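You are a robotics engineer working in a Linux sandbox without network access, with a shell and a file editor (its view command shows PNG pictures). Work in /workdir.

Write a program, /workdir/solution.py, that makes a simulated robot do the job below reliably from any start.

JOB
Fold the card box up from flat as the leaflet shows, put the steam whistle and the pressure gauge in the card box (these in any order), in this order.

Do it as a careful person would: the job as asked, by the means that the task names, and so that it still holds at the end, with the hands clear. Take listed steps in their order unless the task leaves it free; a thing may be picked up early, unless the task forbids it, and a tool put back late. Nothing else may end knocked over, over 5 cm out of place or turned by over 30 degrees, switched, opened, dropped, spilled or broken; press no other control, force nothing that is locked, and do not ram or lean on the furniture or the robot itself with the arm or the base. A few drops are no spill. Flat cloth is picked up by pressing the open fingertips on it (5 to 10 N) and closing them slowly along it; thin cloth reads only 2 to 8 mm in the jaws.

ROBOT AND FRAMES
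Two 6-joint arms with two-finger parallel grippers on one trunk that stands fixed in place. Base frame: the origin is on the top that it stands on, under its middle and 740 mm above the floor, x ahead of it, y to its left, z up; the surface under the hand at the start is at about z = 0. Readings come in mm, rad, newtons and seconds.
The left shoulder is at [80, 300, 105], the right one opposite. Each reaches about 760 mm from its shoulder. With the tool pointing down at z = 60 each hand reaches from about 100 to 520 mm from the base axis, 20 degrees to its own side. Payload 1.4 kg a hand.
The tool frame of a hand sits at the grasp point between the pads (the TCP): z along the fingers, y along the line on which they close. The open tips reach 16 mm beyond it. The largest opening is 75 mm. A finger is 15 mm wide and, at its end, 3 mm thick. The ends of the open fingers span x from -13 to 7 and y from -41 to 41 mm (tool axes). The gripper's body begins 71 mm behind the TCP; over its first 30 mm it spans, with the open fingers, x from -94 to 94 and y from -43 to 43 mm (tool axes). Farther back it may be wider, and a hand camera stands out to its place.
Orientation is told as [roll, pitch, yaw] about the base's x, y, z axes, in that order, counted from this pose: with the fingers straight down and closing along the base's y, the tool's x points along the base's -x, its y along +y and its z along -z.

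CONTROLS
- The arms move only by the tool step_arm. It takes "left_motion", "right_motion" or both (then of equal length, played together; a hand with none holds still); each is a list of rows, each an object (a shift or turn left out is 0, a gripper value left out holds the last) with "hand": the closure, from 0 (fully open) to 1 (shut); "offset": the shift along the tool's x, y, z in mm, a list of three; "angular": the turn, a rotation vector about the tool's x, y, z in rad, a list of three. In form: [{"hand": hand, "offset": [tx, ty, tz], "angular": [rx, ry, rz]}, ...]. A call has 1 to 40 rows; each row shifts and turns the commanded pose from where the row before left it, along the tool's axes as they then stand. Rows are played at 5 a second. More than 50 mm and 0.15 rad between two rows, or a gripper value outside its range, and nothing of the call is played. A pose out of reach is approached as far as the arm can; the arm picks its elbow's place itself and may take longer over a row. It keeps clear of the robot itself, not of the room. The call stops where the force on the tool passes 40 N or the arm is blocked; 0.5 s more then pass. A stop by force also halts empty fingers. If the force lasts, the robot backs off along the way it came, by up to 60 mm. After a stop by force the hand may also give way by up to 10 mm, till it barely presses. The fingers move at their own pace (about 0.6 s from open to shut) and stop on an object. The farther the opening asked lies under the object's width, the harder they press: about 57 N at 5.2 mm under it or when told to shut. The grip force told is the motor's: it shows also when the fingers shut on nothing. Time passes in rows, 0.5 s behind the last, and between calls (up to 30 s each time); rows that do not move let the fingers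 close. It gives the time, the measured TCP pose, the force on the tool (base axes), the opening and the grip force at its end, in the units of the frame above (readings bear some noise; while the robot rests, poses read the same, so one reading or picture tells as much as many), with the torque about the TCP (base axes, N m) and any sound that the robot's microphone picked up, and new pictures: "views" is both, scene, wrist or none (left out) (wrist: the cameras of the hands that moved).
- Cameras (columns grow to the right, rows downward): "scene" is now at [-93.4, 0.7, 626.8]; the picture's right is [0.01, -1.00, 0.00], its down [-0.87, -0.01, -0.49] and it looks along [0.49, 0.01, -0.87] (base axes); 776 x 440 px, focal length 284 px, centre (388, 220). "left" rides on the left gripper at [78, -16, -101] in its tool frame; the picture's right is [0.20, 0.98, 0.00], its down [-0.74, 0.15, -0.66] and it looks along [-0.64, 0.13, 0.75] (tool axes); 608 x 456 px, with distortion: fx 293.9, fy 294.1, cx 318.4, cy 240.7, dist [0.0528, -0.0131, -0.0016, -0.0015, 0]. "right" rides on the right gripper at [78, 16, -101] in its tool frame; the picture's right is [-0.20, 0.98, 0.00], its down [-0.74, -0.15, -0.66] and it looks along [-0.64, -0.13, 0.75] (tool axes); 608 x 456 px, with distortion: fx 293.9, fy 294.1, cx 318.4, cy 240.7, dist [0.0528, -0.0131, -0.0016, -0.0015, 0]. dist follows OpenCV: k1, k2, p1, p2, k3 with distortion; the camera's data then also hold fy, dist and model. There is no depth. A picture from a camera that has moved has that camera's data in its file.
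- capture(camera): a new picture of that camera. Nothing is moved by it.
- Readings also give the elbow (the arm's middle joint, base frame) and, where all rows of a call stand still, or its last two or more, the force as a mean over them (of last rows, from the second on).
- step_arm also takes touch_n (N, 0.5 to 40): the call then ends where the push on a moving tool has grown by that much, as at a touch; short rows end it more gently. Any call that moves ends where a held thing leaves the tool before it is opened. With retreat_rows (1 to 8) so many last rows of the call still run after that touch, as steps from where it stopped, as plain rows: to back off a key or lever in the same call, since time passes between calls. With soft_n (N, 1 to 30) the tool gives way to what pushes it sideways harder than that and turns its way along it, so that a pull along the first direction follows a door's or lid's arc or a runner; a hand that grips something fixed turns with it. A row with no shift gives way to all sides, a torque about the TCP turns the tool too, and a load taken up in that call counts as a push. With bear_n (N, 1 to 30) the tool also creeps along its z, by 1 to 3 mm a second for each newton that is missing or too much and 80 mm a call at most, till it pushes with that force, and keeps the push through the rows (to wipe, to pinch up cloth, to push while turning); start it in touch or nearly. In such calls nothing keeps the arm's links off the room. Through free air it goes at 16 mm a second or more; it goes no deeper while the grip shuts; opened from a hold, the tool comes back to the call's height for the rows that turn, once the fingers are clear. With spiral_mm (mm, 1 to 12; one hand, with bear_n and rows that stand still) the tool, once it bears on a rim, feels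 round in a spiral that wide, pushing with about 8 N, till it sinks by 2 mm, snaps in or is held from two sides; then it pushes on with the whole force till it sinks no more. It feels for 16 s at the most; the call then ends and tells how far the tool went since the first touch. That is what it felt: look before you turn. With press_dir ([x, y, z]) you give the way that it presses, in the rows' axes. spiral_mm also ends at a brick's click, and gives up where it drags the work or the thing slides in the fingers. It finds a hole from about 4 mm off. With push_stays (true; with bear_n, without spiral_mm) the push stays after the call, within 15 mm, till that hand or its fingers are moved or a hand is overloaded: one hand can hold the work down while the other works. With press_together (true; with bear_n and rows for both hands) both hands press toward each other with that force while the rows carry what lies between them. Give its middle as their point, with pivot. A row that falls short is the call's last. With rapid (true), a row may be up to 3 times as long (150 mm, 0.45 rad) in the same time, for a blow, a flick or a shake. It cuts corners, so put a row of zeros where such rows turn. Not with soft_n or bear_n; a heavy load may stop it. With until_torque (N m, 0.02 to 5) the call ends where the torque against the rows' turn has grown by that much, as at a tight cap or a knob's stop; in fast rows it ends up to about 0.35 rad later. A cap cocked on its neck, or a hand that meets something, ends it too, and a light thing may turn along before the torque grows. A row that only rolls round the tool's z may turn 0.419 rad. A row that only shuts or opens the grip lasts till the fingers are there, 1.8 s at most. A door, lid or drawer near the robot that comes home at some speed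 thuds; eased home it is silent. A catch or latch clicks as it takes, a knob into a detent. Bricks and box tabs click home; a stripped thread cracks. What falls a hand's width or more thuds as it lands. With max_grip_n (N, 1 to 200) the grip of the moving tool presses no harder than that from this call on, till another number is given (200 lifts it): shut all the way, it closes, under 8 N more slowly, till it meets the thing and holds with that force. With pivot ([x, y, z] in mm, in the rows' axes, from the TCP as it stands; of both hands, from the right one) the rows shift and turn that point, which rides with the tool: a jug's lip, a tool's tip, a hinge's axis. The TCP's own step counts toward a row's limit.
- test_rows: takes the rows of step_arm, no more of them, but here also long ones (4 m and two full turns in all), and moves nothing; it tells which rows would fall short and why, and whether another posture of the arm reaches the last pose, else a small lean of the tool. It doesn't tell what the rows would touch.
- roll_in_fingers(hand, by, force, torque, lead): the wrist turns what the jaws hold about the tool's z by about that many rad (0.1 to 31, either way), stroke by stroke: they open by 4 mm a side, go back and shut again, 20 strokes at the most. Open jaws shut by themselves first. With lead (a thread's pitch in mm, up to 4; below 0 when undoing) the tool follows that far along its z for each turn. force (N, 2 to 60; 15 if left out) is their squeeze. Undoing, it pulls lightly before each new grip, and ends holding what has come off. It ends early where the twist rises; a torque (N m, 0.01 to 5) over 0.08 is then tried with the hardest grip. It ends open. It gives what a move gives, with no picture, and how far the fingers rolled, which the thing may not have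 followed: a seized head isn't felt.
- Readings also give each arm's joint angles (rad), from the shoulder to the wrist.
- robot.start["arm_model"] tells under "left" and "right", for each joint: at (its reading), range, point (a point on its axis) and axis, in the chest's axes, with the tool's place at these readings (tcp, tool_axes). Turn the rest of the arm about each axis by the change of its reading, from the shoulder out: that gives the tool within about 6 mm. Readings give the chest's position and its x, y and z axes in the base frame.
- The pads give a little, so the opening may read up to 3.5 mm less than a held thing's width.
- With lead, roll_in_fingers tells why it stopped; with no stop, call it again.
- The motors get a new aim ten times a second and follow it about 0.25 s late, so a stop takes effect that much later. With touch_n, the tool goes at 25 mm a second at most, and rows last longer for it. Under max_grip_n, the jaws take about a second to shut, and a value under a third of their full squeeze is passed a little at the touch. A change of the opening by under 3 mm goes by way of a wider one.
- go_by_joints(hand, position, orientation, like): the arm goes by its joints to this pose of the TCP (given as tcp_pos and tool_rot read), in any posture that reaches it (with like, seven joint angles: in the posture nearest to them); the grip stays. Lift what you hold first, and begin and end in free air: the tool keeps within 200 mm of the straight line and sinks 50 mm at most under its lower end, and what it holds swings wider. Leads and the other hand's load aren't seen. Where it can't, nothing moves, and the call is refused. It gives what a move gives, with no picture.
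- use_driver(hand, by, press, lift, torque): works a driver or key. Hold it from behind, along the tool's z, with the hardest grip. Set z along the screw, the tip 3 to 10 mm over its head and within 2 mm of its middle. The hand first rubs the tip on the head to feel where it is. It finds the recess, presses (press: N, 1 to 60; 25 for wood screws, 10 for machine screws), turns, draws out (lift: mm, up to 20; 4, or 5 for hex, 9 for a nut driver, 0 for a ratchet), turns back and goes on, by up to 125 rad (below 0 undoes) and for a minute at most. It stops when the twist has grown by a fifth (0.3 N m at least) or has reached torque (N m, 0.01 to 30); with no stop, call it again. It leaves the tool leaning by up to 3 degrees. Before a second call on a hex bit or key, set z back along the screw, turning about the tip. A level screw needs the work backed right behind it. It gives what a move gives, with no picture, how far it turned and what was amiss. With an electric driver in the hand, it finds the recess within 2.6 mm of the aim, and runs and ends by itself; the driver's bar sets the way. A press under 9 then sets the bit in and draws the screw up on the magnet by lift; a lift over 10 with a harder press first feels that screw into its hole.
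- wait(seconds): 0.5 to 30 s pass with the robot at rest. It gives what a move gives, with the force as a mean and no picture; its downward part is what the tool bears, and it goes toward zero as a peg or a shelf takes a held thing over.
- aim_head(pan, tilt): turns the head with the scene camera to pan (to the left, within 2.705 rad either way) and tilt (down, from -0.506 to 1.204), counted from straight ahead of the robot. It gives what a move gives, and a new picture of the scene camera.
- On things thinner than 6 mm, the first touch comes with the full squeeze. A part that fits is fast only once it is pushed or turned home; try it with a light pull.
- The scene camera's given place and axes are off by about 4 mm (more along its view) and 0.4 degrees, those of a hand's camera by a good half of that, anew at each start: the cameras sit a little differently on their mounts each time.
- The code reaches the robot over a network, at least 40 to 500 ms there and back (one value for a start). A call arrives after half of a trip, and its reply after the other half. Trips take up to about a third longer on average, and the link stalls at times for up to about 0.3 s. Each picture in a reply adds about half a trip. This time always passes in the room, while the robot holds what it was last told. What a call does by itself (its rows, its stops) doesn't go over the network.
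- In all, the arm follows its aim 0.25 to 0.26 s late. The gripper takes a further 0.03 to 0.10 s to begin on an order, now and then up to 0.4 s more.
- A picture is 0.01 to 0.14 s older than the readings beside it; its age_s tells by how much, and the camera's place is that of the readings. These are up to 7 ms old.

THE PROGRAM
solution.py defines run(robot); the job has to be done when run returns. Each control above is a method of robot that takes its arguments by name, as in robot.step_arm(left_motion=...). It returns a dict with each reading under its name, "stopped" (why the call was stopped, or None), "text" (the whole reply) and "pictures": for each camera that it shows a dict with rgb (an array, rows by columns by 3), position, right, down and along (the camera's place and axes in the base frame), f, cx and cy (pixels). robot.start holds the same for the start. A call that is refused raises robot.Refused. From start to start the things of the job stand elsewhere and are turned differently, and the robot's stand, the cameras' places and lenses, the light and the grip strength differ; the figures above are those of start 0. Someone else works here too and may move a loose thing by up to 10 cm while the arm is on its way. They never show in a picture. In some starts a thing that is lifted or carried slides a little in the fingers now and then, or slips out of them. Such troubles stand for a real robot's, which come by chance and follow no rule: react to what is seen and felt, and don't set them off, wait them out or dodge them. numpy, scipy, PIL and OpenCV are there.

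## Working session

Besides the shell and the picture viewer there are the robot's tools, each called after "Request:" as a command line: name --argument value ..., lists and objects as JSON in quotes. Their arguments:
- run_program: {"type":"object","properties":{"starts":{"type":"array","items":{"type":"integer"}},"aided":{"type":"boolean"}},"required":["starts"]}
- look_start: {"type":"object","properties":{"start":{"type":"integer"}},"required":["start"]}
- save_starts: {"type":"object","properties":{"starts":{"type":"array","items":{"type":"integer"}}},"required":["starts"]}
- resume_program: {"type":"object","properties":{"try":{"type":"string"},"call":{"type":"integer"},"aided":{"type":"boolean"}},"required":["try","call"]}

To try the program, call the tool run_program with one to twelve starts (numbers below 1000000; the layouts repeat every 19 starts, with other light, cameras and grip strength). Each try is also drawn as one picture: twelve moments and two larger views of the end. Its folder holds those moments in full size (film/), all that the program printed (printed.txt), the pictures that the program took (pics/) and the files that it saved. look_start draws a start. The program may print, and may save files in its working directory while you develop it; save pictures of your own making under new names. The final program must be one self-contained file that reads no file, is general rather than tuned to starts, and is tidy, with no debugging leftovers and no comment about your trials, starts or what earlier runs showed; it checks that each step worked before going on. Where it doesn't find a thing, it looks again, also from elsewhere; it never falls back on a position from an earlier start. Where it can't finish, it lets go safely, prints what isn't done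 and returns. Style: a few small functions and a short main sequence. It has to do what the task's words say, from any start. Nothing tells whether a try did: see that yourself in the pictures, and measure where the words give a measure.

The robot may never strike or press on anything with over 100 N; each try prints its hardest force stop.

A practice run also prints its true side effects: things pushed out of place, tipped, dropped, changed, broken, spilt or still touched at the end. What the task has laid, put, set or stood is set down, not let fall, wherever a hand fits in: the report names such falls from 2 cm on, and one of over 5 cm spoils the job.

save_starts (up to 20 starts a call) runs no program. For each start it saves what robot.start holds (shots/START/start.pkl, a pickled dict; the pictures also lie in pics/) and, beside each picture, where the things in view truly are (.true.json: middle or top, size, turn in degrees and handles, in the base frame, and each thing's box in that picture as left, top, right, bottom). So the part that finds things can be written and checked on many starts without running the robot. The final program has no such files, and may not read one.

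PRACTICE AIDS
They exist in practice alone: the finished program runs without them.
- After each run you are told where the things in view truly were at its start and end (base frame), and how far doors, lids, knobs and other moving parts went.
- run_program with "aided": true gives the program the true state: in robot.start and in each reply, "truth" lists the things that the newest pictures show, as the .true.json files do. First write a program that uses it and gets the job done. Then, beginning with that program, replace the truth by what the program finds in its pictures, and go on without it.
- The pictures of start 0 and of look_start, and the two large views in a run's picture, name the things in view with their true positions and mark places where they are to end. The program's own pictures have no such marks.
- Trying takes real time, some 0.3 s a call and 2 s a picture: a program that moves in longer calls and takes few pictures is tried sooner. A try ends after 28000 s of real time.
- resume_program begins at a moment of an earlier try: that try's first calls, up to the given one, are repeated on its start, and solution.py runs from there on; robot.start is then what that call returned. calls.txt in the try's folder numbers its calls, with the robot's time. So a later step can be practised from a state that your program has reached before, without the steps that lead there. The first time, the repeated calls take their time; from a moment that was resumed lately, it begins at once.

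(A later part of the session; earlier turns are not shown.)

```bash
cd /workdir; cat src/g_things.py
```

```text
# ---------------------------------------------------------------- the whistle and the gauge

# x, y, z and heading of the left hand; the right hand mirrors it
LOOKOUTS = [(280, 260, 135, 85), (200, 400, 170, 85), (200, 400, 135, 30), (330, 300, 135, 10), (260, 330, 135, -60)]
INSIDE = vec(HALF_WIDTH, 87)


def look_about(cell, lookout):
    x, y, z, heading = lookout
    cell.travel({side: Pose((x, y * side, z), attitude(heading * side, -5), OPENING) for side in NAME}, 110, loosely=True)
    return [cell.view(side) for side in (LEFT, RIGHT, None)]


def search(cell, thing):
    """Find a thing anywhere on the table: with the head, and then also with the hands from several places."""
    for lookout in [None] + LOOKOUTS:
        views = look_about(cell, lookout) if lookout else [cell.view()]
        if cell.find(thing, views) or thing.place is not None and cell.find(thing, views, 40, 0.3):
            return
    raise Trouble(f"the {thing.name} is not to be seen")


def survey(cell):
    """Find the blank, the two things, and what stands around the free table."""
    cell.take(cell.robot.aim_head(pan=0.0, tilt=1.05))
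    views = [cell.view(side) for side in (LEFT, RIGHT, None)][-1:]
    for lookout in LOOKOUTS:
        views += look_about(cell, lookout)
        if cell.find_box(views[-1:]):
            break
    else:
        raise Trouble("the card box is not to be seen")
    for view in views:
        if not view.arm:
            cell.table.add(view.camera, sort_colours(view, panel_hulls(cell.world.panels())))
    ahead = cell.table.room([(262, y) for y in range(-150, 151, 25)]).min()
    cell.work_place[0] -= np.clip(145 - ahead, 0, 12)
    for thing in cell.things:
        if not cell.find(thing, views):
            search(cell, thing)
    note(cell, f"free surveyed {cell.work_place[0]:.0f}")


def room(cell, points, thing):
    """How near points come to the things around the table, the card's standing panels, and the other thing."""
    gaps = [cell.table.room(points).min()] + [other.distance(points) for other in cell.things if other is not thing]
    for panel, (rotation, origin) in cell.world.panels().items():
        if rotation[2, 2] < 0.9:
            local = (points - origin) @ rotation
            gaps.append(np.maximum(beyond(SHAPE[panel][3], local), np.abs(local[:, 2] - THICK / 2) - THICK / 2).min())
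    return min(gaps)


def at_place(grip, place, height):
    return grip.within(turn(UP * place[2]), vec(*place[:2], height))


def drawn_back(pose, height):
    """A pose moved back along its fingers till it is higher by so much."""
    return pose.moved(pose.tool[:, 2] * height / pose.tool[2, 2])


def awkwardness(cell, side, pose, thing):
    """A cost for holding a thing in a pose: for want of room, of reach, and of play in the joints."""
    arm = cell.arms[side]
    path, miss = cell.reach(side, [drawn_back(pose, 75), pose], arm.home)
    play = np.minimum(path - arm.range[:, 0], arm.range[:, 1] - path).min()
    points = np.concatenate([finger_rims(pose.gap), *hand_hulls(pose.gap)])
    gap = room(cell, (points - TIP) @ pose.tool.T + pose.tip, thing)
    return 8 * miss + np.interp(gap, (-40, 0, 8, 25), (200, 30, 6, 0)) + np.interp(play, (0, 0.35), (10, 0)) + 2 * abs(path[-1][-1])


def plan(cell, thing, places, attempt):
    """The hand, the grip and the place among the (cost, place) choices that suit each other best."""
    grips = [Pose(vec(0, 0, 2) + (attitude(heading, pitch) @ TIP) * (1, 1, 0), attitude(heading, pitch), gap)
             for heading in thing.headings for pitch in (0, 15, -12, 28) for gap in (OPENING, thing.width + 14)]
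    picks = sorted(((awkwardness(cell, side, at_place(grip, thing.place, thing.base), thing) + 15 * (1 + grip.tool[2, 2]) ** 0.5
                     + 6 * (grip.gap < OPENING), side, grip) for side in NAME for grip in grips), key=lambda pick: pick[0])
    plans = sorted(((first + second + awkwardness(cell, side, at_place(grip.moved(gap=thing.width + 8), place, THICK), thing),
                     side, grip, place) for first, side, grip in picks[:8] for second, place in sorted(places, key=lambda p: p[0])[:14]),
                   key=lambda option: option[0])
    cost, *choice = plans[3 * (attempt // 3)]
    note(cell, f"plan {cost:.0f} {NAME[choice[0]]} h{heading_of(choice[1].tool):.0f} p{np.degrees(np.arccos(-choice[1].tool[2, 2])):.0f} g{choice[1].gap:.0f} {choice[2].round(1)}")
    if cost > 150:
        raise Trouble(f"no hand can get at the {thing.name}")
    return choice


def come_above(cell, side, thing, grip):
    """Bring the open hand over a thing, looking at it ever closer. Gives the pose that takes it."""
    planned = thing.place.copy()
    for height in (85, 45, 45):
        before = thing.place
        place = vec(*before[:2], planned[2] + wrap(before[2] - planned[2], thing.period))
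        if height > 50:
            cell.travel({side: drawn_back(at_place(grip.moved(gap=OPENING), place, thing.base), height)})
        else:
            cell.move({side: drawn_back(at_place(grip, place, thing.base), height)})
        if not cell.find(thing, [cell.view(side)], 130 if height > 50 else 40):
            raise Trouble(f"the {thing.name} is gone")
        swing = wrap(thing.place[2] - planned[2], thing.period)
        if np.hypot(*(thing.place - planned)[:2]) > 45 or abs(swing) > 0.35:
            raise Moved
        if height < 50 and np.hypot(*(thing.place - before)[:2]) < 6:
            break
    return at_place(grip, vec(*thing.place[:2], planned[2] + swing), thing.base)


def feel_down(cell, side, pose):
    """Lower a hand to a pose and on till it is held up. Gives by how much it then stands above the pose."""
    cell.move({side: pose.moved(12 * UP)}, step=12)
    cell.settle(side, 1.5)
    for depth in (6, 11, 16, 21):
        cell.move({side: pose.moved(-depth * UP)}, step=5, rest=2)
        height = cell.actual(side).tip[2] - pose.tip[2]
        if height + depth > 6:
            break
    note(cell, f"felt {height:.1f} at {depth}", side)
    return height


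def pick_up(cell, side, thing, grip):
    arm, pose = cell.arms[side], come_above(cell, side, thing, grip)
    height = feel_down(cell, side, pose.moved(-2 * UP))
    if height > 13:
        raise Trouble(f"a finger came down on the {thing.name}")
    cell.world.touch(arm, THICK * lies_inside(cell, thing))
    pose = cell.meant(side)
    pose.tip[2] = cell.actual(side).tip[2] + 2
    cell.move({side: [pose, pose.moved(gap=0)]}, step=6, rest=7, max_grip_n=45)
    note(cell, "gripped", side)
    if abs(arm.width - thing.width) > 6:
        raise Trouble(f"the fingers missed the {thing.name}")
    cell.carrier = side
    cell.move({side: pose.moved(25 * UP, gap=0)}, step=10)


def set_down(cell, side, thing, grip, place, floor):
    """Lower the thing that a hand holds till it rests at a place, and let go."""
    arm, pose = cell.arms[side], at_place(grip.moved(gap=0), place, floor)
    cell.move({side: pose.moved(45 * UP)}, step=15)
    cell.settle(side, 1.5)
    if feel_down(cell, side, pose) > 16:
        raise Trouble(f"the {thing.name} came down on something")
    pose = cell.meant(side)
    pose.tip[2], pose.gap, cell.carrier = cell.actual(side).tip[2] - 1, arm.width + 12, None
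    thing.place, thing.base = place, floor
    cell.move({side: [pose.moved(gap=0), pose, pose, pose, pose.moved(25 * UP), pose.moved(70 * UP)]}, step=10, max_grip_n=200)
    cell.move({side: cell.meant(side).moved(gap=OPENING)}, rest=3)
    note(cell, "set down", side)


def let_go(cell, side):
    """Draw a hand back; what it still holds is first lowered till it rests."""
    arm = cell.arms[side]
    if cell.carrier == side and arm.width > 15:
        with contextlib.suppress(Trouble):
            here = cell.actual(side).moved(gap=0)
            for height in np.arange(here.tip[2], -15, -8):
                cell.move({side: here.moved((height - here.tip[2]) * UP)}, step=8, rest=2)
                if cell.actual(side).tip[2] > height + 10:
                    break
    cell.carrier = None
    cell.move({side: cell.actual(side).moved(gap=min(OPENING, arm.width + 12))}, rest=4, loosely=True, max_grip_n=200)
    cell.withdraw(side, 90, arm.width + 3)


def carry(cell, thing, places, into_box, attempt):
    """Pick a thing up and set it down at the best of the places, which move along with the box if they are in it."""
    side, grip, place = plan(cell, thing, places, attempt)
    rotation, origin = cell.world.frame()
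    in_box = vec(*((vec(*place[:2], 0) - origin) @ rotation)[:2], place[2] - cell.world.state[2])
    if cell.meant(-side).tip[1] * -side < 240:
        park(cell, -side)
    try:
        pick_up(cell, side, thing, grip)
        height = 70 if into_box else 42
        cell.travel({side: at_place(grip.moved(gap=0), place, height)}, height, 42, 22)
        note(cell, "carried", side)
        if abs(cell.arms[side].width - thing.width) > 8:
            raise Trouble(f"the {thing.name} slipped out")
        if into_box:
            with contextlib.suppress(Moved):
                cell.look(side, None)
            place = from_box(cell, in_box)
            cell.move({side: at_place(grip.moved(gap=0), place, height)})
        set_down(cell, side, thing, grip, place, THICK * into_box)
    except Trouble:
        note(cell, "trouble")
        let_go(cell, side)
        raise
    return side


def relocate(cell, thing, done, places, into_box):
    """Move a thing till it is seen to lie as it should."""
    for attempt in range(10):
        if done(cell, thing):
            return
        try:
            side = carry(cell, thing, places(cell, thing), into_box, attempt)
            if into_box:
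                cell.look(side, None)
            if cell.find(thing, [cell.view(side), cell.view()], 40, 0.25):
                continue
        except Moved:
            continue
        except Trouble:
            note(cell, "trouble")
        park(cell, LEFT, RIGHT)
        with contextlib.suppress(Moved):
            cell.look(None)
        thing.base = 0.0
        search(cell, thing)
    if not done(cell, thing):
        raise Trouble(f"the {thing.name} would not go to its place")


def from_box(cell, place):
    rotation, origin = cell.world.frame()
    return vec(*(rotation @ vec(*place[:2], 0) + origin)[:2], place[2] + cell.world.state[2])


def extent(thing, box_place, place=None):
    """How far out the points of a thing lie, across and along a box."""
    return np.abs((np.concatenate(thing.hulls(place)) - (*box_place[:2], 0)) @ turn(UP * box_place[2]))[:, :2]


def lies_inside(cell, thing):
    return bool((extent(thing, cell.world.state[BOX]) < INSIDE + 15).all())


def out_of_the_way(cell, thing, place=None, margin=0.0):
    """Whether a thing lies clear of the blank's way to the work place, and of the hands' work there."""
    stages = [(stage, (118, 205)) for stage in np.linspace(cell.world.state[BOX], cell.work_place, 6)] + [(cell.work_place, (135, 255))]
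    return not any((extent(thing, stage, place) < np.add(half, margin)).all(1).any() for stage, half in stages)


def free_places(cell, thing):
    """Spots beside the work, with what speaks against each."""
    places = [vec(x, side * y, np.radians(yaw)) for side in NAME for x in (240, 320, 400) for y in (340, 400, 460) for yaw in range(0, 360, 45)]
    return [(np.interp(room(cell, np.concatenate(thing.hulls(place)), thing), (10, 60, 90), (200, 15, 0))
             + np.hypot(*(place - thing.place)[:2]) / 20 + abs(place[0] - 320) / 20, place)
            for place in places if out_of_the_way(cell, thing, place, 25)]


def box_places(cell, thing):
    """Spots in the box, with what speaks against each: the long thing goes along a wall."""
    if thing.size > 50:
        spots = [(x, 0, yaw) for x in (26, -26) for yaw in (0, 180)]
    else:
        spots = [(x, y, yaw + half) for x in (-25, 25) for y in (0, 25, -25) for yaw in (25, -25) for half in (0, 180)]
    places = [from_box(cell, vec(x, y, np.radians(yaw))) for x, y, yaw in spots]
    return [(np.interp(room(cell, np.concatenate(thing.hulls(place)), thing), (-10, 0, 8), (200, 40, 0)) + 4 * (spot[0] < 0)
             + abs(spot[1]) / 10, place) for spot, place in zip(spots, places)]


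def clear_table(cell):
    for thing in cell.things:
        relocate(cell, thing, out_of_the_way, free_places, False)
    mark(cell, "cleared")


def pack(cell):
    for thing in cell.things:
        search(cell, thing)
        relocate(cell, thing, lies_inside, box_places, True)
        mark(cell, "packed")


# ---------------------------------------------------------------- the job

def run(robot):
    cell = Cell(robot)
    steps = [("finding the things", survey), ("making room", clear_table), ("folding the box", fold_box),
             ("putting the whistle and the gauge in", pack)]
    try:
        while steps:
            steps[0][1](cell)
            steps.pop(0)
    except (Trouble, robot.Refused) as trouble:
        print(f"Stopped: {trouble}. Not done: " + ", ".join(name for name, _ in steps))
    with contextlib.suppress(Trouble, robot.Refused):
        park(cell, *sorted(NAME, key=lambda side: side == cell.holder))
```

```bash
cd /workdir; cat src/c_card.py src/d_world.py
```

```text
# ---------------------------------------------------------------- the blank
# The box's own frame: origin under the floor's middle, x across, y along, z up.

THICK = 3.0
HALF_WIDTH, HALF_LENGTH = 61.5, 93.2
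WALL_EDGE, EAR_CREASE, TOP_CREASE, INNER_CREASE, INNER_EDGE = 109.5, 90.0, 141.3, 148.0, 194.3
NEAR, FAR = -1, 1
WALLS = [("wall", s) for s in (NEAR, FAR)]
EARS = [("ear", s, t) for t in (LEFT, RIGHT) for s in (NEAR, FAR)]
ENDS = [(part, t) for t in (LEFT, RIGHT) for part in ("outer", "top", "inner")]
HINGES = WALLS + EARS + ENDS
PANELS = ["floor"] + HINGES


def describe(panel):
    """A panel's parent, a point and the axis of its crease, its outline and its cut edges, all laid flat."""
    if panel == "floor":
        outline = [(s * HALF_WIDTH, t * HALF_LENGTH) for s, t in ((1, 1), (-1, 1), (-1, -1), (1, -1))]
        slot = [(19.5, 84.5), (19.5, 89.1), (45.2, 89.1), (45.2, 84.5), (19.5, 84.5)]
        cuts = [(vec(*slot[::s * t][i]) * (s, t), vec(*slot[::s * t][i + 1]) * (s, t))
                for s in (1, -1) for t in (1, -1) for i in range(4)]
        return None, None, None, np.array(outline), cuts
    kind, s, t = panel[0], panel[1], panel[-1]
    if kind == "wall":
        parent, mirror, cut = "floor", (s, 1), [1]
        outline = [(HALF_WIDTH, -EAR_CREASE), (WALL_EDGE, -EAR_CREASE), (WALL_EDGE, EAR_CREASE), (HALF_WIDTH, EAR_CREASE)]
    elif kind == "ear":
        parent, mirror, cut = ("wall", s), (s, t), [1, 2, 3, 5]
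        outline = [(64.9, EAR_CREASE), (107.5, EAR_CREASE), (105.4, 122.4), (91.6, 147.5), (68, 147.5), (64.9, 143.5)]
    else:
        parent, mirror, cut, y0, y1, x0, x1 = {
            "outer": ("floor", (1, t), [1, 3], HALF_LENGTH, TOP_CREASE, 63, 63),
            "top": (("outer", t), (1, t), [], TOP_CREASE, INNER_CREASE, 59.1, 58.7),
            "inner": (("top", t), (1, t), [1, 2, 3], INNER_CREASE, INNER_EDGE, 58.7, 55.9)}[kind]
        outline = [(-x0, y0), (x0, y0), (x1, y1), (-x1, y1)]
    cuts = [(outline[i], outline[(i + 1) % len(outline)]) for i in cut]
    if kind == "inner":
        tab = INNER_EDGE + 3.1
        cuts[1:2] = [((a, y), (b, y)) for a, b, y in ((55.9, 46, INNER_EDGE), (41, 24, tab), (18, -18, INNER_EDGE),
                                                     (-24, -41, tab), (-46, -55.9, INNER_EDGE))]
    cuts = [(vec(*a) * mirror, vec(*b) * mirror)[::mirror[0] * mirror[1]] for a, b in cuts]
    outline = (np.array(outline, float) * mirror)[::mirror[0] * mirror[1]]
    if kind == "wall":
        return parent, vec(s * HALF_WIDTH, 0, THICK / 2), vec(0, -s, 0), outline, cuts
    return parent, vec(0, np.abs(outline[:, 1]).min() * t, THICK / 2), vec(t, 0, 0), outline, cuts


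SHAPE = {panel: describe(panel) for panel in PANELS}


def edge_samples(spacing=4.0):
    """Points along the cut edges and the creases that fold to ridges: panel number, place, direction, and whether on a ridge."""
    samples = []
    for number, panel in enumerate(PANELS):
        _, point, axis, outline, cuts = SHAPE[panel]
        edges = [(a, b, 0) for a, b in cuts]
        if panel[0] in ("wall", "outer", "top"):
            outward = 0.8 * vec(axis[1], -axis[0])
            edges += [(a + outward, b + outward, 1) for a, b in zip(outline, np.roll(outline, -1, 0))
                      if abs(((a + b) / 2 - point[:2]) @ outward) < 0.01]
        for a, b, ridge in edges:
            length = np.linalg.norm(b - a)
            count = max(1, int(length / spacing))
            samples += [(number, *(a + (b - a) * (i + 0.5) / count), *((b - a) / length), ridge) for i in range(count)]
    samples = np.array(samples)
    return samples[:, 0].astype(int), samples[:, 1:3], samples[:, 3:5], samples[:, 5] > 0


EDGE_PANEL, EDGE_POINT, EDGE_ALONG, EDGE_RIDGE = edge_samples()


def carried_by(panel):
    return [] if panel == "floor" else [panel] + carried_by(SHAPE[panel][0])


CARRIES = np.array([[hinge in carried_by(panel) for hinge in HINGES] for panel in PANELS])


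def panel_frames(folds, rotation=np.eye(3), origin=np.zeros(3)):
    """For every panel the turn and shift that take it from the flat blank to its place."""
    frames = {"floor": (rotation, origin)}
    for panel in HINGES:
        parent, point, axis = SHAPE[panel][:3]
        bend, (rotation, origin) = turn(axis * np.radians(folds.get(panel, 0))), frames[parent]
        frames[panel] = rotation @ bend, origin + rotation @ (point - bend @ point)
    return frames


def panel_hulls(frames):
    """Points around every panel."""
    hulls = []
    for panel, (rotation, origin) in frames.items():
        outline = SHAPE[panel][3]
        rim = np.linspace(outline, np.roll(outline, -1, 0), 6, endpoint=False).reshape(-1, 2)
        hulls.append(np.concatenate([rim @ rotation[:, :2].T + origin + z * rotation[:, 2] for z in (0, THICK)]))
    return hulls


def beyond(outline, points):
    """How far points lie outside a convex outline."""
    along = np.roll(outline, -1, 0) - outline
    along /= np.linalg.norm(along, axis=1, keepdims=True)
    offset = points[..., None, :2] - outline
    return (along[:, 1] * offset[..., 0] - along[:, 0] * offset[..., 1]).max(-1)


def hidden(frames, eye, points, owners):
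    """Which points lie behind another panel, seen from the eye."""
    covered = np.zeros(len(points), bool)
    for number, panel in enumerate(PANELS):
        rotation, origin = frames[panel]
        start = (eye - origin) @ rotation - UP * THICK / 2
        end = (points - origin) @ rotation - UP * THICK / 2
        crosses = (end[:, 2] * np.sign(start[2]) < -1) & (owners != number)
        share = start[2] / np.where(crosses, start[2] - end[:, 2], 1)
        covered |= crosses & (beyond(SHAPE[panel][3], start + (end - start) * share[:, None]) < 2)
    return covered


# ---------------------------------------------------------------- seeing the box

BOX, FOLDS, HEAD = slice(0, 3), slice(3, 15), slice(27, 33)
SLACK = {LEFT: slice(15, 21), RIGHT: slice(21, 27)}


def card_coloured(rgb):
    red, green, blue = np.moveaxis(np.asarray(rgb, np.float32), -1, 0)
    return (red - green > 0.06 * red) & (green > blue) & (red > 30)


def table_coloured(rgb):
    red, green, blue = np.moveaxis(np.asarray(rgb, np.float32), -1, 0)
    return (green - red > 0.025 * green) & (green - blue > -0.02 * green) & (green - np.minimum(red, blue) > 0.09 * green + 1)


def colour_cast(pixels):
    """A camera's gain for each colour, from pixels that mostly show the grey robot."""
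    grey = pixels[~table_coloured(pixels) & (pixels.max(1) > 25) & (pixels.max(1) < 245)]
    cast = np.clip(np.median(grey / grey[:, 1:2], 0), 0.8, 1.2) if len(grey) else np.ones(3)
    return (cast / cast.max()).astype(np.float32)


def silhouette(camera, hulls, margin):
    mask = np.zeros(camera.rgb.shape[:2], np.uint8)
    for pixels in map(camera.project, hulls):
        pixels = pixels[pixels[:, 0] > -9999]
        if len(pixels) > 2:
            cv2.fillConvexPoly(mask, cv2.convexHull(pixels.round().astype(np.int32)), 1)
    return cv2.dilate(mask, np.ones((2 * margin + 1,) * 2, np.uint8)) > 0


def steepest_fall(values, strength, steps, reach):
    """Along each line of values: the place of the strongest fall within reach, and its strength."""
    score = np.minimum(strength, 0.5) * np.exp(-0.5 * (steps / reach[:, None]) ** 2) + 0.2 * strength
    best, rows = np.argmax(score * (np.abs(steps) <= reach[:, None]), 1), np.arange(len(values))
    slope = np.pad(values[:, 5:-7] - values[:, 7:-5], ((0, 0), (1, 1)), constant_values=-1e3)
    for _ in range(3):
        best = best + np.argmax([slope[rows, best + k] for k in range(3)], 0) - 1
    before, peak, after = (slope[rows, best + k] for k in range(3))
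    shift = np.clip(0.25 * (before - after) / np.minimum(before - 2 * peak + after, -1e-6), -0.25, 0.25)
    return steps[best] + shift, strength[rows, best] > 0.13


def find_edges(image, pixels, normals, rims, reach):
    """For every pixel, how far along its normal the card's face darkens and the table begins, and whether they do."""
    steps = np.arange(-reach.max() - 3, reach.max() + 3.01, 0.5)
    side = normals[:, None, ::-1] * (1, -1)

    def colours(shift):
        line = pixels[:, None] + (steps + shift[:, None])[..., None] * normals[:, None]
        return sum(cv2.remap(image, (line + k * side).astype(np.float32), None, cv2.INTER_LINEAR,
                             borderMode=cv2.BORDER_REPLICATE) for k in (-1, 0, 1)) / 3

    face, rim = colours(0 * rims), colours(rims)
    red, warmth = face[..., 0], rim[..., 0] - rim[..., 1]
    darkening = (red[:, 4:-8] - red[:, 8:-4]) / (red[:, 4:-8] + 20) * card_coloured(face[:, :-12])
    greening = (warmth[:, 4:-8] - warmth[:, 8:-4]) / (warmth[:, :-12] - warmth[:, 12:] + 10).clip(10)
    greening *= card_coloured(rim[:, :-12]) & table_coloured(rim[:, 12:])
    return np.swapaxes([steepest_fall(values, strength, steps[6:-6], reach)
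                        for values, strength in ((red, darkening), (warmth, greening))], 0, 1)


class World:
    """A Kalman estimate of the box's place, its folds, and what the arms and the head misread."""

    def __init__(self, arms):
        self.arms, self.casts = arms, {}
        self.state = np.zeros(33)
        self.cover = np.diag(np.r_[8, 8, 0.05, [0.01] * 12, [np.radians(3)] * 12, [3] * 3, [0.006] * 3] ** 2)

    def doubt(self, part, spread):
        index = np.arange(len(self.state))[part]
        self.cover[index, index] += np.square(spread)

    def fold(self, hinge):
        return self.state[FOLDS][HINGES.index(hinge)]

    def assume(self, part, value, spread):
        self.state[part] = value
        self.cover[part, :] = self.cover[:, part] = 0
        self.doubt(part, spread)

    def expect(self, folds):
        for hinge, angle in folds.items():
            self.assume(FOLDS.start + HINGES.index(hinge), angle, 11 if hinge in EARS else 7)

    def touch(self, arm, height):
        """Take in that an arm's fingertips are at a known height."""
        joints = self.true_joints(arm)
        tip, (_, _, points, axes) = arm.tip(joints)[0], arm.chain(joints)
        gain = np.zeros(len(self.state))
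        gain[SLACK[arm.side]] = np.cross(axes, tip - points)[:, 2]
        share = self.cover @ gain / (gain @ self.cover @ gain + 1)
        self.state += share * (height - tip[2])
        self.cover -= np.outer(share, gain @ self.cover)

    def frame(self, state=None):
        x, y, yaw = (self.state if state is None else state)[BOX]
        return turn(UP * yaw), vec(x, y, 0)

    def panels(self, state=None):
        state = self.state if state is None else state
        return panel_frames(dict(zip(HINGES, state[FOLDS])), *self.frame(state))

    def true_joints(self, arm, state=None):
        return arm.joints + (self.state if state is None else state)[SLACK[arm.side]]

    def camera(self, picture, arm, state=None):
        state = self.state if state is None else state
        if arm is None:
            given, error = Camera(picture), state[HEAD]
            return Camera(picture, given.position + error[:3] @ given.axes, given.axes @ turn(error[3:] @ given.axes).T)
        tcp, tool = arm.chain(self.true_joints(arm, state))[:2]
        return Camera(picture, tcp + tool @ arm.mount[0], arm.mount[1] @ tool.T)

    def robot_hulls(self, viewer):
        """The convex pieces of the robot that may stand in a camera's way."""
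        hulls, cube = [], 42 * np.r_[np.eye(3), -np.eye(3)]
        for arm in self.arms.values():
            tcp, tool, points, _ = arm.chain(self.true_joints(arm))
            hand = [hull @ tool.T + tcp for hull in hand_hulls(arm.width)]
            hulls += hand[:4] if arm is viewer else hand + [np.r_[a + cube, b + cube] for a, b in zip(points[:4], points[1:5])]
        return hulls

    def edges_in_view(self, camera, arm, state):
        """The edges that a camera should see: pixels, normals, and how they shift with the state."""
        frames = self.panels(state)
        rotation = np.array([frames[p][0] for p in PANELS])[EDGE_PANEL]
        origin = np.array([frames[p][1] for p in PANELS])[EDGE_PANEL]
        place = np.einsum("nij,nj->ni", rotation[..., :2], EDGE_POINT) + origin
        sight = camera.position - place
        facing = (sight * rotation[..., 2]).sum(1) / np.linalg.norm(sight, axis=1)
        place += rotation[..., 2] * THICK * (facing > 0)[:, None]
        back = place - rotation[..., 2] * THICK * np.sign(facing)[:, None]
        pixels = camera.project(place)
        sharp = ~EDGE_RIDGE | (facing < 0) & (np.r_[0, self.state[FOLDS]][EDGE_PANEL] > 60)
        keep = np.flatnonzero(camera.inside(pixels) & (np.abs(facing) > 0.1) & sharp)
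        keep = keep[~hidden(frames, camera.position, place[keep], EDGE_PANEL[keep])]
        place, pixels, rotation = place[keep], pixels[keep], rotation[keep]
        shift = np.stack([camera.project(place + 0.1 * axis) - pixels for axis in np.eye(3)], -1) / 0.1
        along = np.einsum("nai,nij,nj->na", shift, rotation[..., :2], EDGE_ALONG[keep])
        out = np.einsum("nai,nij,nj->na", shift, rotation[..., :2], EDGE_ALONG[keep, ::-1] * (1, -1))
        normals = along[:, ::-1] * (1, -1) / np.maximum(np.linalg.norm(along, axis=1, keepdims=True), 1e-9)
        normals *= np.sign((normals * out).sum(1))[:, None]
        gain = np.einsum("na,nai->ni", normals, shift)
        rims = np.maximum((gain * (back[keep] - place)).sum(1), 0) * ~EDGE_RIDGE[keep]

        def about(points, axes):
            return np.einsum("ni,nki->nk", gain, np.cross(axes, place[:, None] - points))

        jacobian = np.zeros((len(keep), len(state)))
        jacobian[:, BOX] = np.c_[gain[:, :2], about(frames["floor"][1][None], UP[None])]
        creases = np.array([(frames[h][0] @ SHAPE[h][1] + frames[h][1], frames[h][0] @ SHAPE[h][2]) for h in HINGES])
        jacobian[:, FOLDS] = np.radians(about(creases[:, 0], creases[:, 1])) * CARRIES[EDGE_PANEL[keep]]
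        if arm is None:
            jacobian[:, HEAD] = -np.c_[gain @ camera.axes.T, about(camera.position[None], camera.axes)]
        else:
            jacobian[:, SLACK[arm.side]] = -about(*arm.chain(self.true_joints(arm, state))[2:])
        return pixels, normals, rims, jacobian

    def fit(self, views):
        """Fit the state to the card's edges in the views. Gives it, its covariance, and the edges matched and missed."""
        state, prior = self.state.copy(), np.linalg.inv(self.cover)
        for limit in (40, 28, 18, 12, 8, 5, 3, 2.5, 2.5):
            found = []
            for view in views:
                pixels, normals, rims, jacobian = self.edges_in_view(self.camera(view.picture, view.arm, state), view.arm, state)
                if len(pixels):
                    reach = np.clip(2.5 * np.sqrt(((jacobian @ self.cover) * jacobian).sum(1)), 2.5, limit)
                    offset, good = find_edges(view.image, pixels, normals, rims, reach)
                    good = (good > 0) & view.clear(pixels + normals * offset[..., None])
                    found.append((offset.T, good.T, jacobian, reach[:, None] / 4 + (0, 0.4), view.clear(pixels)))
            if not found:
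                return self.state, self.cover, 0, 0
            offset, good, jacobian, scale, clear = (np.concatenate(part) for part in zip(*found))
            step = np.zeros(len(state))
            for _ in range(6):
                weight = good / (scale ** 2 + (offset - (jacobian @ step)[:, None]) ** 2) / 4
                information = prior + (jacobian.T * weight.sum(1)) @ jacobian
                step = np.linalg.solve(information, jacobian.T @ (weight * offset).sum(1) + prior @ (self.state - state))
            state += step
        matched = (good & (np.abs(offset - (jacobian @ step)[:, None]) < (1.3, 1.8))).any(1)
        return state, np.linalg.inv(information), (matched & clear).sum(), (~matched & clear).sum()

    def misfit(self, view, state):
        """The areas where a state has card but the table shows, and where card shows but the state has none."""
        camera, hulls = self.camera(view.picture, view.arm, state), panel_hulls(self.panels(state))
        core = cv2.erode(silhouette(camera, hulls, 0).astype(np.uint8), np.ones((5, 5), np.uint8)) > 0
        pixel = (np.linalg.norm(camera.position - self.frame(state)[1]) / camera.focal[0]) ** 2
        return pixel * vec((core & view.table).sum(), (~silhouette(camera, hulls, 2) & view.card).sum())

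    def update(self, views, outcomes=({},)):
        """Adopt the folds among the outcomes that the views bear out best, the first in doubt. Tells whether they do."""
        self.doubt(FOLDS, np.where(np.abs(self.state[FOLDS]) > 3, 2, 0.2))
        before, trials = (self.state, self.cover), []
        for folds in outcomes:
            self.state, self.cover = (part.copy() for part in before)
            self.expect(folds)
            state, cover, matched, missed = self.fit(views)
            bare, stray = np.mean([self.misfit(view, state) for view in views], 0)
            score = matched - missed / 2 - (bare + stray / 2) / 20 + 12 * (not trials)
            trials.append((score, matched >= max(20, 0.6 * missed) and bare < 900, state, cover, matched, missed, bare))
        _, sound, state, cover = max(trials, key=lambda trial: trial[0])[:4]
        self.trials = trials  #DEBUG
        self.state, self.cover = (state, cover) if sound else before
        return sound


class View:
    """A picture, the arm whose hand took it (None: the head), and where the robot does not hide the room in it."""

    def __init__(self, world, picture, arm):
        self.picture, self.arm, self.camera = picture, arm, world.camera(picture, arm)
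        self.image = cv2.GaussianBlur(picture["rgb"].astype(np.float32), (0, 0), 0.7)
        robot = silhouette(self.camera, world.robot_hulls(arm), 4)
        if arm not in world.casts:
            world.casts[arm] = colour_cast(self.image[robot])
        self.cast, self.open = world.casts[arm], np.pad(~robot[4:-4, 4:-4], 4)
        self.table, self.card = table_coloured(self.image) & self.open, card_coloured(self.image) & self.open

    def clear(self, pixels):
        column, row = np.moveaxis(np.clip(pixels + 0.5, 0, np.array(self.open.shape[::-1]) - 1).astype(int), -1, 0)
        return self.open[row, column]


def finger_apex(camera, guess):
    """The pixel of a fingertip's end near a guess, or None."""
    x, y = np.round(guess).astype(int)
    patch = cv2.resize(camera.rgb[y - 20:y + 30, x - 22:x + 23].astype(np.float32), None, fx=4, fy=4,
                       interpolation=cv2.INTER_CUBIC).max(-1)
    patch = cv2.GaussianBlur(patch, (0, 0), 2)
    finger, ground = np.percentile(patch[-60:], 25), np.percentile(patch[:40], 30)
    if ground - finger < 12:
        return None
    _, labels = cv2.connectedComponents((patch < finger + 0.5 * (ground - finger)).astype(np.uint8))
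    rows, columns = np.nonzero(labels == np.bincount(labels[-1], minlength=2)[1:].argmax() + 1)
    if not len(rows) or rows.min() < 8:
        return None
    end = rows < rows.min() + 8
    return vec(x - 22, y - 20) + (vec(columns[end].mean(), rows.min()) + 0.5) / 4 - 0.5


def correct_mount(arm, picture):
    """Put the place of a hand's camera on the tool right by the open fingertips that it sees. Tells whether it could."""
    camera = Camera(picture, *arm.mount)
    ends = np.array([(7, side * (arm.width / 2 + 1.3), 14) for side in (-1, 1)])
    seen = [finger_apex(camera, pixel) for pixel in camera.project(ends)]
    if any(pixel is None for pixel in seen):
        return False
    jacobian = np.stack([(camera.project(ends - axis) - camera.project(ends)).ravel() for axis in np.eye(3)], 1)
    error = (np.array(seen) - camera.project(ends)).ravel()
    shift = np.linalg.solve(jacobian.T @ jacobian + 0.1 * np.eye(3), jacobian.T @ error)
    if np.abs(error - jacobian @ shift).max() > 2 or np.linalg.norm(shift) > 9:
        return False
    arm.mount = camera.position + shift, camera.axes
    return True
```

```bash
cd /workdir; cat src/d_world2.py dev/dbg2.py dev/lib.py dev/s.sh; cat /tmp/v10.py /tmp/v11.py; ls runs | tail -3; ls runs/047*
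```

```text
# ---------------------------------------------------------------- finding things
# A picture is sorted into ground, warm and white, laid out on the table's plane, and matched with a thing's shadow.

WARM, WHITE, AROUND = (-1, 1, -0.2), (-1, -0.3, 1.5), (0.5, -1, -0.7)


def rod(y0, y1, r0, r1, height=14, sides=12):
    around = np.arange(sides) * 2 * np.pi / sides
    return np.array([(r * np.cos(a), y, height + r * np.sin(a)) for y, r in ((y0, r0), (y1, r1)) for a in around])


def drum(radius, z0, z1):
    return np.array([(radius * np.cos(a), radius * np.sin(a), z) for z in (z0, z1) for a in np.arange(20) * np.pi / 10])


class Thing:
    """Convex pieces with their colours, the headings and the width at which it is held, and where it was last seen."""

    def __init__(self, name, pieces, headings=(), width=0.0, period=2 * np.pi):
        self.name, self.pieces, self.headings, self.width, self.period = name, pieces, headings, width, period
        self.size = max(np.linalg.norm(points, axis=1).max() for points, _ in pieces)
        self.place, self.base = None, 0.0

    def hulls(self, place=None):
        x, y, yaw = self.place if place is None else place
        return [points @ turn(UP * yaw).T + (x, y, self.base) for points, _ in self.pieces]

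    def distance(self, points):
        local = (points - (*self.place[:2], self.base)) @ turn(UP * self.place[2])
        return min(np.maximum(piece.min(0) - local, local - piece.max(0)).max(1).min() for piece, _ in self.pieces)


def whistle():
    rods = (44, 58, 7, 7), (32, 44, 16, 16, 14, 6), (26, 32, 9, 9), (-42, 26, 14, 14), (-48, -42, 6, 14), (-58, -48, 4, 4)
    return Thing("steam whistle", [(rod(*sizes), WARM) for sizes in rods], (90, -90), 28, np.pi)


def gauge():
    pieces = [(rod(-44, -24, 6, 6, 8), WARM), (drum(25.5, 0, 23), WARM), (drum(21, 23, 23), WHITE)]
    return Thing("pressure gauge", pieces, (50, -50, 130, -130), 51)


def sort_colours(view, card=(), others=(), yellower=25.0):
    """Ground, warm and white layers of a view. Card in the given hulls is ground, unless its hue is yellower by so much."""
    hue, saturation, value = np.moveaxis(cv2.cvtColor(np.minimum(view.image / view.cast / 255, 1), cv2.COLOR_RGB2HSV), -1, 0)
    ground = view.table
    warm = ((hue > 15) & (hue < 66) & (value > 0.1) & ~ground) * np.clip((saturation - 0.13) / 0.12, 0, 1)
    white = (~ground & (value > (np.median(value[ground]) if ground.any() else 0.4)) & (saturation < 0.33)) * (1 - warm)
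    on_card = silhouette(view.camera, card, 5) & view.card
    if on_card.sum() > 300:
        share = (on_card & (warm > 0.6)) * np.clip((np.percentile(hue[on_card], 35) + yellower - hue) / 2, 0, 1)
        ground, warm, white = ground + share, warm * (1 - share), white * (1 - share)
    return (np.stack([ground, warm, white], -1) * (view.open & ~silhouette(view.camera, others, 1))[..., None]).astype(np.float32)


def lay_out(camera, layers, spots):
    return cv2.remap(layers, camera.project(spots).astype(np.float32), None, cv2.INTER_LINEAR)


class Table:
    """A map of how far each spot of the table is from the leaflet, the room's walls and the table's edge."""

    LOW, PITCH = vec(0, -750), 5.0

    def __init__(self):
        x, y = np.meshgrid(np.arange(0, 800, self.PITCH), np.arange(-750, 750, self.PITCH), indexing="ij")
        self.spots, self.seen, self.distance = np.dstack([x, y, 0 * x]), 0, np.full(x.shape, 500.0)

    def add(self, camera, layers):
        self.seen = self.seen + lay_out(camera, layers, self.spots)
        taken = (self.seen[..., 1:].sum(-1) > self.seen[..., 0]).astype(np.uint8)
        taken = cv2.morphologyEx(taken, cv2.MORPH_CLOSE, np.ones((3, 3), np.uint8))
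        taken = cv2.morphologyEx(taken, cv2.MORPH_OPEN, np.ones((15, 15), np.uint8))
        self.distance = np.minimum(cv2.distanceTransform(1 - taken, cv2.DIST_L2, 3) * self.PITCH, 500)

    def room(self, points):
        cells = np.clip((np.asarray(points)[..., :2] - self.LOW) / self.PITCH + 0.5, 0, np.array(self.distance.shape) - 1)
        return self.distance[tuple(np.moveaxis(cells.astype(int), -1, 0))]


def stencil(thing, place, eye, pitch):
    """The weights with which a thing at a place shows on the plane under it, and the pixel of its origin."""
    shadows = [(eye + (hull - eye) * ((thing.base - eye[2]) / (hull[:, 2:] - eye[2])))[:, :2] - place[:2]
               for hull in thing.hulls(place)]
    band = int(round(max(2, 5 / pitch)))
    origin = band + 1 - np.floor(np.concatenate(shadows).min(0) / pitch).astype(int)
    size = np.ceil(np.concatenate(shadows).max(0) / pitch).astype(int) + origin + band + 2
    weights, body = np.zeros((*size[::-1], 3), np.float32), np.zeros(size[::-1], np.uint8)
    for shadow, (_, colour) in zip(shadows, thing.pieces):
        outline = cv2.convexHull(np.round((shadow / pitch + origin) * 16).astype(np.int32))
        cv2.fillConvexPoly(weights, outline, colour, shift=4)
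        cv2.fillConvexPoly(body, outline, 1, shift=4)
    weights[cv2.dilate(body, np.ones((2 * band + 1,) * 2, np.uint8)) > body] = AROUND
    return weights / weights.max(-1).sum(), origin


def match(thing, camera, layers, table, middle, reach, yaws, pitch):
    """The best score, from -1 to 1, and place of a thing within reach of a spot of the table."""
    stencils = [stencil(thing, vec(*middle[:2], yaw), camera.position, pitch) for yaw in yaws]
    margin = max(np.maximum(origin, weights.shape[1::-1] - origin).max() for weights, origin in stencils)
    half = np.ceil(reach / pitch * np.ones(2)).astype(int)
    x, y = np.meshgrid(*(centre + np.arange(-count - margin, count + margin + 1) * pitch for centre, count in zip(middle, half)))
    spots = np.dstack([x, y, 0 * x + thing.base])
    plan, found = lay_out(camera, layers, spots) * (table.room(spots) > 0)[..., None], []
    for yaw, (weights, origin) in zip(yaws, stencils):
        first, last = margin - origin, margin - origin + 2 * half + weights.shape[1::-1]
        _, score, _, where = cv2.minMaxLoc(cv2.matchTemplate(plan[first[1]:last[1], first[0]:last[0]], weights, cv2.TM_CCORR))
        found.append((score, vec(*middle[:2] + (where - half) * pitch, yaw)))
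    return max(found, key=lambda result: result[0])


def locate(thing, camera, layers, table, middle, reach, yaws):
    """Search for a thing, coarsely and then finely. Gives the score and the place."""
    pitch = 6.0 if thing.size > 100 else 3.0
    _, place = match(thing, camera, layers, table, middle, reach, yaws, pitch)
    _, place = match(thing, camera, layers, table, place, 7 * pitch, yaws, pitch * 2 / 3)
    return match(thing, camera, layers, table, place, 2 * pitch, place[2] + np.radians(np.arange(-10, 11, 2)), pitch / 3)


def fit_height(thing, camera, layers, table):
    """Slide a thing along the line of sight to where its size fits a near picture best."""
    spot, yaws, found = vec(*thing.place[:2], thing.base), thing.place[2] + np.radians([-3, -1, 0, 1, 3]), []
    for thing.base in spot[2] + np.arange(-12, 13, 3.0):
        middle = spot + (camera.position - spot) * (thing.base - spot[2]) / (camera.position[2] - spot[2])
        score, place = match(thing, camera, layers, table, middle, 4, yaws, 0.7)
        found.append((score - (thing.base / 60) ** 2, thing.base, place))
    _, thing.base, thing.place = max(found, key=lambda result: result[0])


import pickle, copy, sys, traceback
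LOG = open('log.txt', 'w'); REC = []; CHEAT = True
def log(*a, **k): print(*a, file=LOG, flush=True, **k)
def fmt(a, n=1): return '(' + ','.join(f'{x:.{n}f}' for x in a) + ')'
def truths(c):
    if c.reply.get('truth'): c.T = {t['name']: t for t in c.reply['truth']}
    return {t['name']: t for t in c.reply.get('truth', []) or []}
def true_state(c):
    T = truths(c); out = {}
    if 'card box' in T: c.flip = 1 if np.cos(np.radians(T['card box']['yaw'] + 90) - c.world.state[2]) > 0 else -1
    f = getattr(c, 'flip', 1); S = {-f: 'front', f: 'back'}; E = {f: 'left', -f: 'right'}
    for h in HINGES:
        n = {'wall': lambda: f'{S[h[1]]} wall', 'ear': lambda: f'{E[h[2]]} {S[h[1]]} ear', 'outer': lambda: f'{E[h[1]]} outer wall', 'top': lambda: f'{E[h[1]]} wall top', 'inner': lambda: f'{E[h[1]]} inner wall'}[h[0]]()
        if 'card box ' + n in T: out[h] = T['card box ' + n]['now']
    return out, T.get('card box')
def short(h): return {'wall': lambda: 'NF'[h[1] > 0], 'ear': lambda: 'e' + 'nf'[h[1] > 0] + 'rl'[h[2] > 0]}.get(h[0], lambda: h[0][0] + 'rl'[h[1] > 0])()
def note(c, tag, *sides):
    if tag == 'trouble': tag = 'TROUBLE ' + repr(sys.exc_info()[1])[:70] + ' ' + '>'.join(f.name for f in traceback.extract_tb(sys.exc_info()[2])[1:4])
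    r = c.reply; t = f"[{tag}] {r['clock']:.0f}s #{getattr(c, 'calls', 0)}"; R = c.world.frame()[0]
    for s in sides:
        a, m = c.to_box(c.actual(s)), c.to_box(c.meant(s))
        t += f" | {NAME[s][0]} {fmt(a.tip, 0)} e{fmt(a.tip - m.tip, 0)} F{fmt(R.T @ c.arms[s].force, 0)} w={a.gap:.0f}"
    f, b = true_state(c)
    t += ' | ' + ' '.join(f'{short(h)}={v:.0f}' for h, v in f.items() if abs(v) > 1.5)
    if b: t += f" box={int(b['centre'][0])},{int(b['centre'][1])},{int(b['centre'][2])},{b['yaw']:.0f},{b['tilt']}"
    for n, k in (('steam whistle', 'W'), ('pressure gauge', 'G')):
        x = truths(c).get(n)
        if x: t += f" {k}={x['centre'][0]:.0f},{x['centre'][1]:.0f},{x['centre'][2]:.0f},{x['yaw']:.0f},{x['tilt']}"
    if tag.startswith('free'):
        if f: t += ' ERR ' + ' '.join(f'{short(h)}:{c.world.fold(h) - v:+.0f}' for h, v in f.items() if abs(c.world.fold(h) - v) > 5) + (' ' + fmt(c.world.state[:2] - b['centre'][:2], 0) if b and np.hypot(*(c.world.state[:2] - b['centre'][:2])) > 12 else '')
        else: t += ' ' + ' '.join(f'{short(h)}={c.world.fold(h):.0f}' for h in HINGES if abs(c.world.fold(h)) > 1.5) + f' box={c.world.state[0]:.0f},{c.world.state[1]:.0f},{np.degrees(c.world.state[2]):.0f}'
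    log(t)
def mark(c, tag): log('MARK', tag, c.calls, f"{c.reply['clock']:.0f}s")
class Spy:
    def __init__(s, robot): s.robot = robot; s.start = robot.start; s.cell = None; s.Refused = robot.Refused
    def __getattr__(s, name):
        def call(**kw):
            r = getattr(s.robot, name)(**kw); c = s.cell
            c.calls = getattr(c, 'calls', 0) + 1
            if r.get('heard'): log('  SOUND', r['heard'])
            if 'truth' in r and name == 'capture': c.reply = dict(c.reply, truth=r['truth'])
            REC.append(dict(name=name, n=c.calls, r={k: dict((m, dict(p, rgb=cv2.imencode('.jpg', p['rgb'], [1, 97])[1])) for m, p in v.items()) if k == 'pictures' else v for k, v in r.items()},
                            arms={k: copy.deepcopy(vars(a)) for k, a in c.arms.items()}, state=c.world.state.copy(), cover=c.world.cover.copy(), true=true_state(c),
                            things=[(copy.copy(t.place), t.base) for t in c.things]))
            return r
        return call
_init, _run, _update = Cell.__init__, run, World.update
def init(c, robot): _init(c, robot); robot.cell = c; c.world.cell = c; c.calls = 0
def update(w, views, outcomes=({},)):
    ok = _update(w, views, outcomes); c = w.cell; REC[-1].setdefault('updates', []).append((len(views), outcomes, ok))
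    best = max(w.trials, key=lambda t: t[0])
    if not ok: log(f'  unsound #{c.calls}', len(views), [(int(t[4]), int(t[5]), round(t[6])) for t in w.trials])
    f, b = true_state(c)
    if ok and CHEAT:
        for h, v in f.items():
            if abs(v - w.fold(h)) > (25 if h[0] in ('ear', 'top', 'inner') else 12):
                log(f'  WRONG #{c.calls} {short(h)} est {w.fold(h):.0f} true {v:.0f}', [round(t[0] - best[0]) for t in w.trials])
    return ok
Cell.__init__, World.update = init, update
def run(robot):
    spy = Spy(robot)
    try: _run(spy); spy.cell.view(); note(spy.cell, 'free END')
    except Exception as e: log('EXC', repr(e), [(f.name, f.lineno) for f in traceback.extract_tb(e.__traceback__)])
    finally: pickle.dump(REC, open('rec.pkl', 'wb'))
import glob, pickle, json, time, os
for _f in sorted(glob.glob('/workdir/src/*.py')): exec(compile(open(_f).read(), _f, 'exec'))
np.set_printoptions(precision=2, suppress=True, linewidth=220)
def start(s): return pickle.load(open(f'/workdir/shots/{s}/start.pkl', 'rb'))
def save(f, im): cv2.imwrite(f, im[:, :, ::-1])
def grid(ims, n, sc=1):
    ims = [cv2.resize(i, None, fx=sc, fy=sc, interpolation=cv2.INTER_AREA) for i in ims]
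    h = max(i.shape[0] for i in ims); w = max(i.shape[1] for i in ims)
    M = np.zeros((h*((len(ims)+n-1)//n), w*n, 3), np.uint8)
    for k, i in enumerate(ims): M[k//n*h:k//n*h+i.shape[0], k%n*w:k%n*w+i.shape[1]] = i
    return M
def records(run):
    R = pickle.load(open((glob.glob(f'/workdir/runs/{run}/rec.pkl') or glob.glob(f'/workdir/runs/{run}*/rec.pkl'))[0], 'rb'))
    for x in R:
        for p in x['r'].get('pictures', {}).values():
            if p['rgb'].ndim < 3: p['rgb'] = cv2.imdecode(p['rgb'], 1)
    return R
def truth(s, cam='scene'):
    T = json.load(open(sorted(glob.glob(f'/workdir/shots/{s}/pics/*{cam}*.true.json'))[0])); return {t['name']: t for t in (T if isinstance(T, list) else T['things'])}
def looks(run):
    """Groups of captures in a recorded run: (cell as it stood, views, true folds, true box, call number)."""
    R = records(run); s = int(run.split('start')[1]); out = []; group = []
    for x in R + [dict(name='end')]:
        if x['name'] == 'capture' and not any(list(x['r']['pictures']) == list(g['r']['pictures']) for g in group): group.append(x); continue
        if group:
            g = group[0]; arms = {k: Arm.__new__(Arm) for k in NAME}
            for k in NAME: vars(arms[k]).update(g['arms'][k])
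            w = World(arms); w.state, w.cover = g['state'].copy(), g['cover'].copy()
            views = [View(w, p, {'left': arms[LEFT], 'right': arms[RIGHT]}.get(k)) for y in group for k, p in y['r']['pictures'].items()]
            f = {}
            for y in group: f.update(y['true'][0])
            out.append((w, views, f, group[-1]['true'][1], g['n']))
        group = [x] if x['name'] == 'capture' else []
    return out
def overlay(w, view, state):
    p, arm = view.picture, view.arm; cam = w.camera(p, arm, state); im = p['rgb'].copy()
    px, nm, rims, J = w.edges_in_view(cam, arm, state)
    if len(px):
        off, good = find_edges(view.image, px, nm, rims, np.full(len(px), 2.5))
        for q, o, g, c in zip(px, off.T, good.T, view.clear(px)):
            if c: cv2.circle(im, tuple(q.round().astype(int)), 1, (0, 255, 255) if g[0] and abs(o[0]) < 1.3 else (255, 255, 0) if g[1] and abs(o[1]) < 1.8 else (255, 0, 0), -1)
    return im
def short(h): return {'wall': lambda: 'NF'[h[1] > 0], 'ear': lambda: 'e' + 'nf'[h[1] > 0] + 'rl'[h[2] > 0]}.get(h[0], lambda: h[0][0] + 'rl'[h[1] > 0])()
# usage: s.sh RUN [width]  : summary of troubles
cd /workdir; date; for r in runs/$1*; do echo $r $(head -2 $r/printed.txt); grep -E 'TROUBLE|EXC|WRONG|unsound|END' $r/log.txt | sed 's/ | .*//; s/Trouble(//; s/stopped in row//; s/the force on the tool passed/F>/' | cut -c1-${2:-130} | head -${3:-14}; done
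exec(open('/workdir/dev/lib.py').read())
import sys
for d in sorted(glob.glob('/workdir/runs/04[5-9]*')):
    R=pickle.load(open(d+'/rec.pkl','rb')); last=None
    for i,x in enumerate(R):
        k=[k for k in x['r'] if 'out of reach' in k]
        if k:
            s=LEFT if k[0].startswith('left') else RIGHT; a=x['arms'][s]; arm=Arm.__new__(Arm); vars(arm).update(a)
            tip,tool=arm.tip(a['aim']); t=f"{d[-7:]} {x['n']} {NAME[s][0]} {tip.round()} h{heading_of(tool):.0f} {a['aim'].round(2)} {str(x['r'][k[0]])[:70]}"
            if last is None or np.abs(a['aim']-last).max()>0.25: print(t)
            last=a['aim']
print(arm.range.T)
exec(open('/workdir/dev/lib.py').read())
for d in sorted(glob.glob('/workdir/runs/04[6-9]*')):
    R=pickle.load(open(d+'/rec.pkl','rb')); L=open(d+'/log.txt').read().split('\n')
    ns=[int(re.search(r'#(\d+)',l)[1]) for l in L if l.startswith('[free an ear')]; ne=[int(re.search(r'#(\d+)',l)[1]) for l in L if l.startswith('[free an end wall')]
    if not ne: continue
    def tr(h,n):
        return next((x['true'][0][h] for x in R[:n][::-1] if h in x['true'][0]),np.nan)
    s=d[-7:]
    for h in EARS:
        v=[(x['n'],x['true'][0][h]) for x in R if h in x['true'][0]]; pk=max(v,key=lambda t:t[1]); n1=min([n for n in ns if n>=pk[0]] or [pk[0]]); n2=(ne[0] if h[2]>0 else ne[1])-5
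        s+=f" | {short(h)} {pk[1]:.0f}>{tr(h,n1):.0f}({R[n1]['state'][3+HINGES.index(h)]:.0f})>{tr(h,n2):.0f}({R[n2]['state'][3+HINGES.index(h)]:.0f})"
    print(s,f"N={tr(WALLS[0],ne[0]):.0f} F={tr(WALLS[1],ne[0]):.0f}")
R=pickle.load(open('/workdir/runs/047_start53/rec.pkl','rb')); last=None
for x in R[314:346]:
    b=x['true'][1]
    if b and (last is None or np.abs(np.array(b['centre'])-last).max()>2): print(x['n'],x['name'],b['centre'],np.round(x['r'].get('left_tcp_pos',0)),np.round(x['r'].get('right_tcp_pos',0)),x['r'].get('left_width')); last=np.array(b['centre'])
047_start53
047_start55
047_start56
runs/047_start42:
calls.txt
film
film.png
log.txt
pics
printed.txt
rec.pkl
solution.py

runs/047_start43:
calls.txt
film
film.png
log.txt
pics
printed.txt
rec.pkl
solution.py

runs/047_start44:
calls.txt
film
film.png
log.txt
pics
printed.txt
rec.pkl
solution.py

runs/047_start48:
calls.txt
film
film.png
log.txt
pics
printed.txt
rec.pkl
solution.py

runs/047_start52:
calls.txt
film
film.png
log.txt
pics
printed.txt
rec.pkl
solution.py

runs/047_start53:
calls.txt
film
film.png
log.txt
pics
printed.txt
rec.pkl
solution.py

runs/047_start55:
calls.txt
film
film.png
log.txt
pics
printed.txt
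rec.pkl
solution.py

runs/047_start56:
calls.txt
film
film.png
log.txt
pics
printed.txt
rec.pkl
solution.py
```

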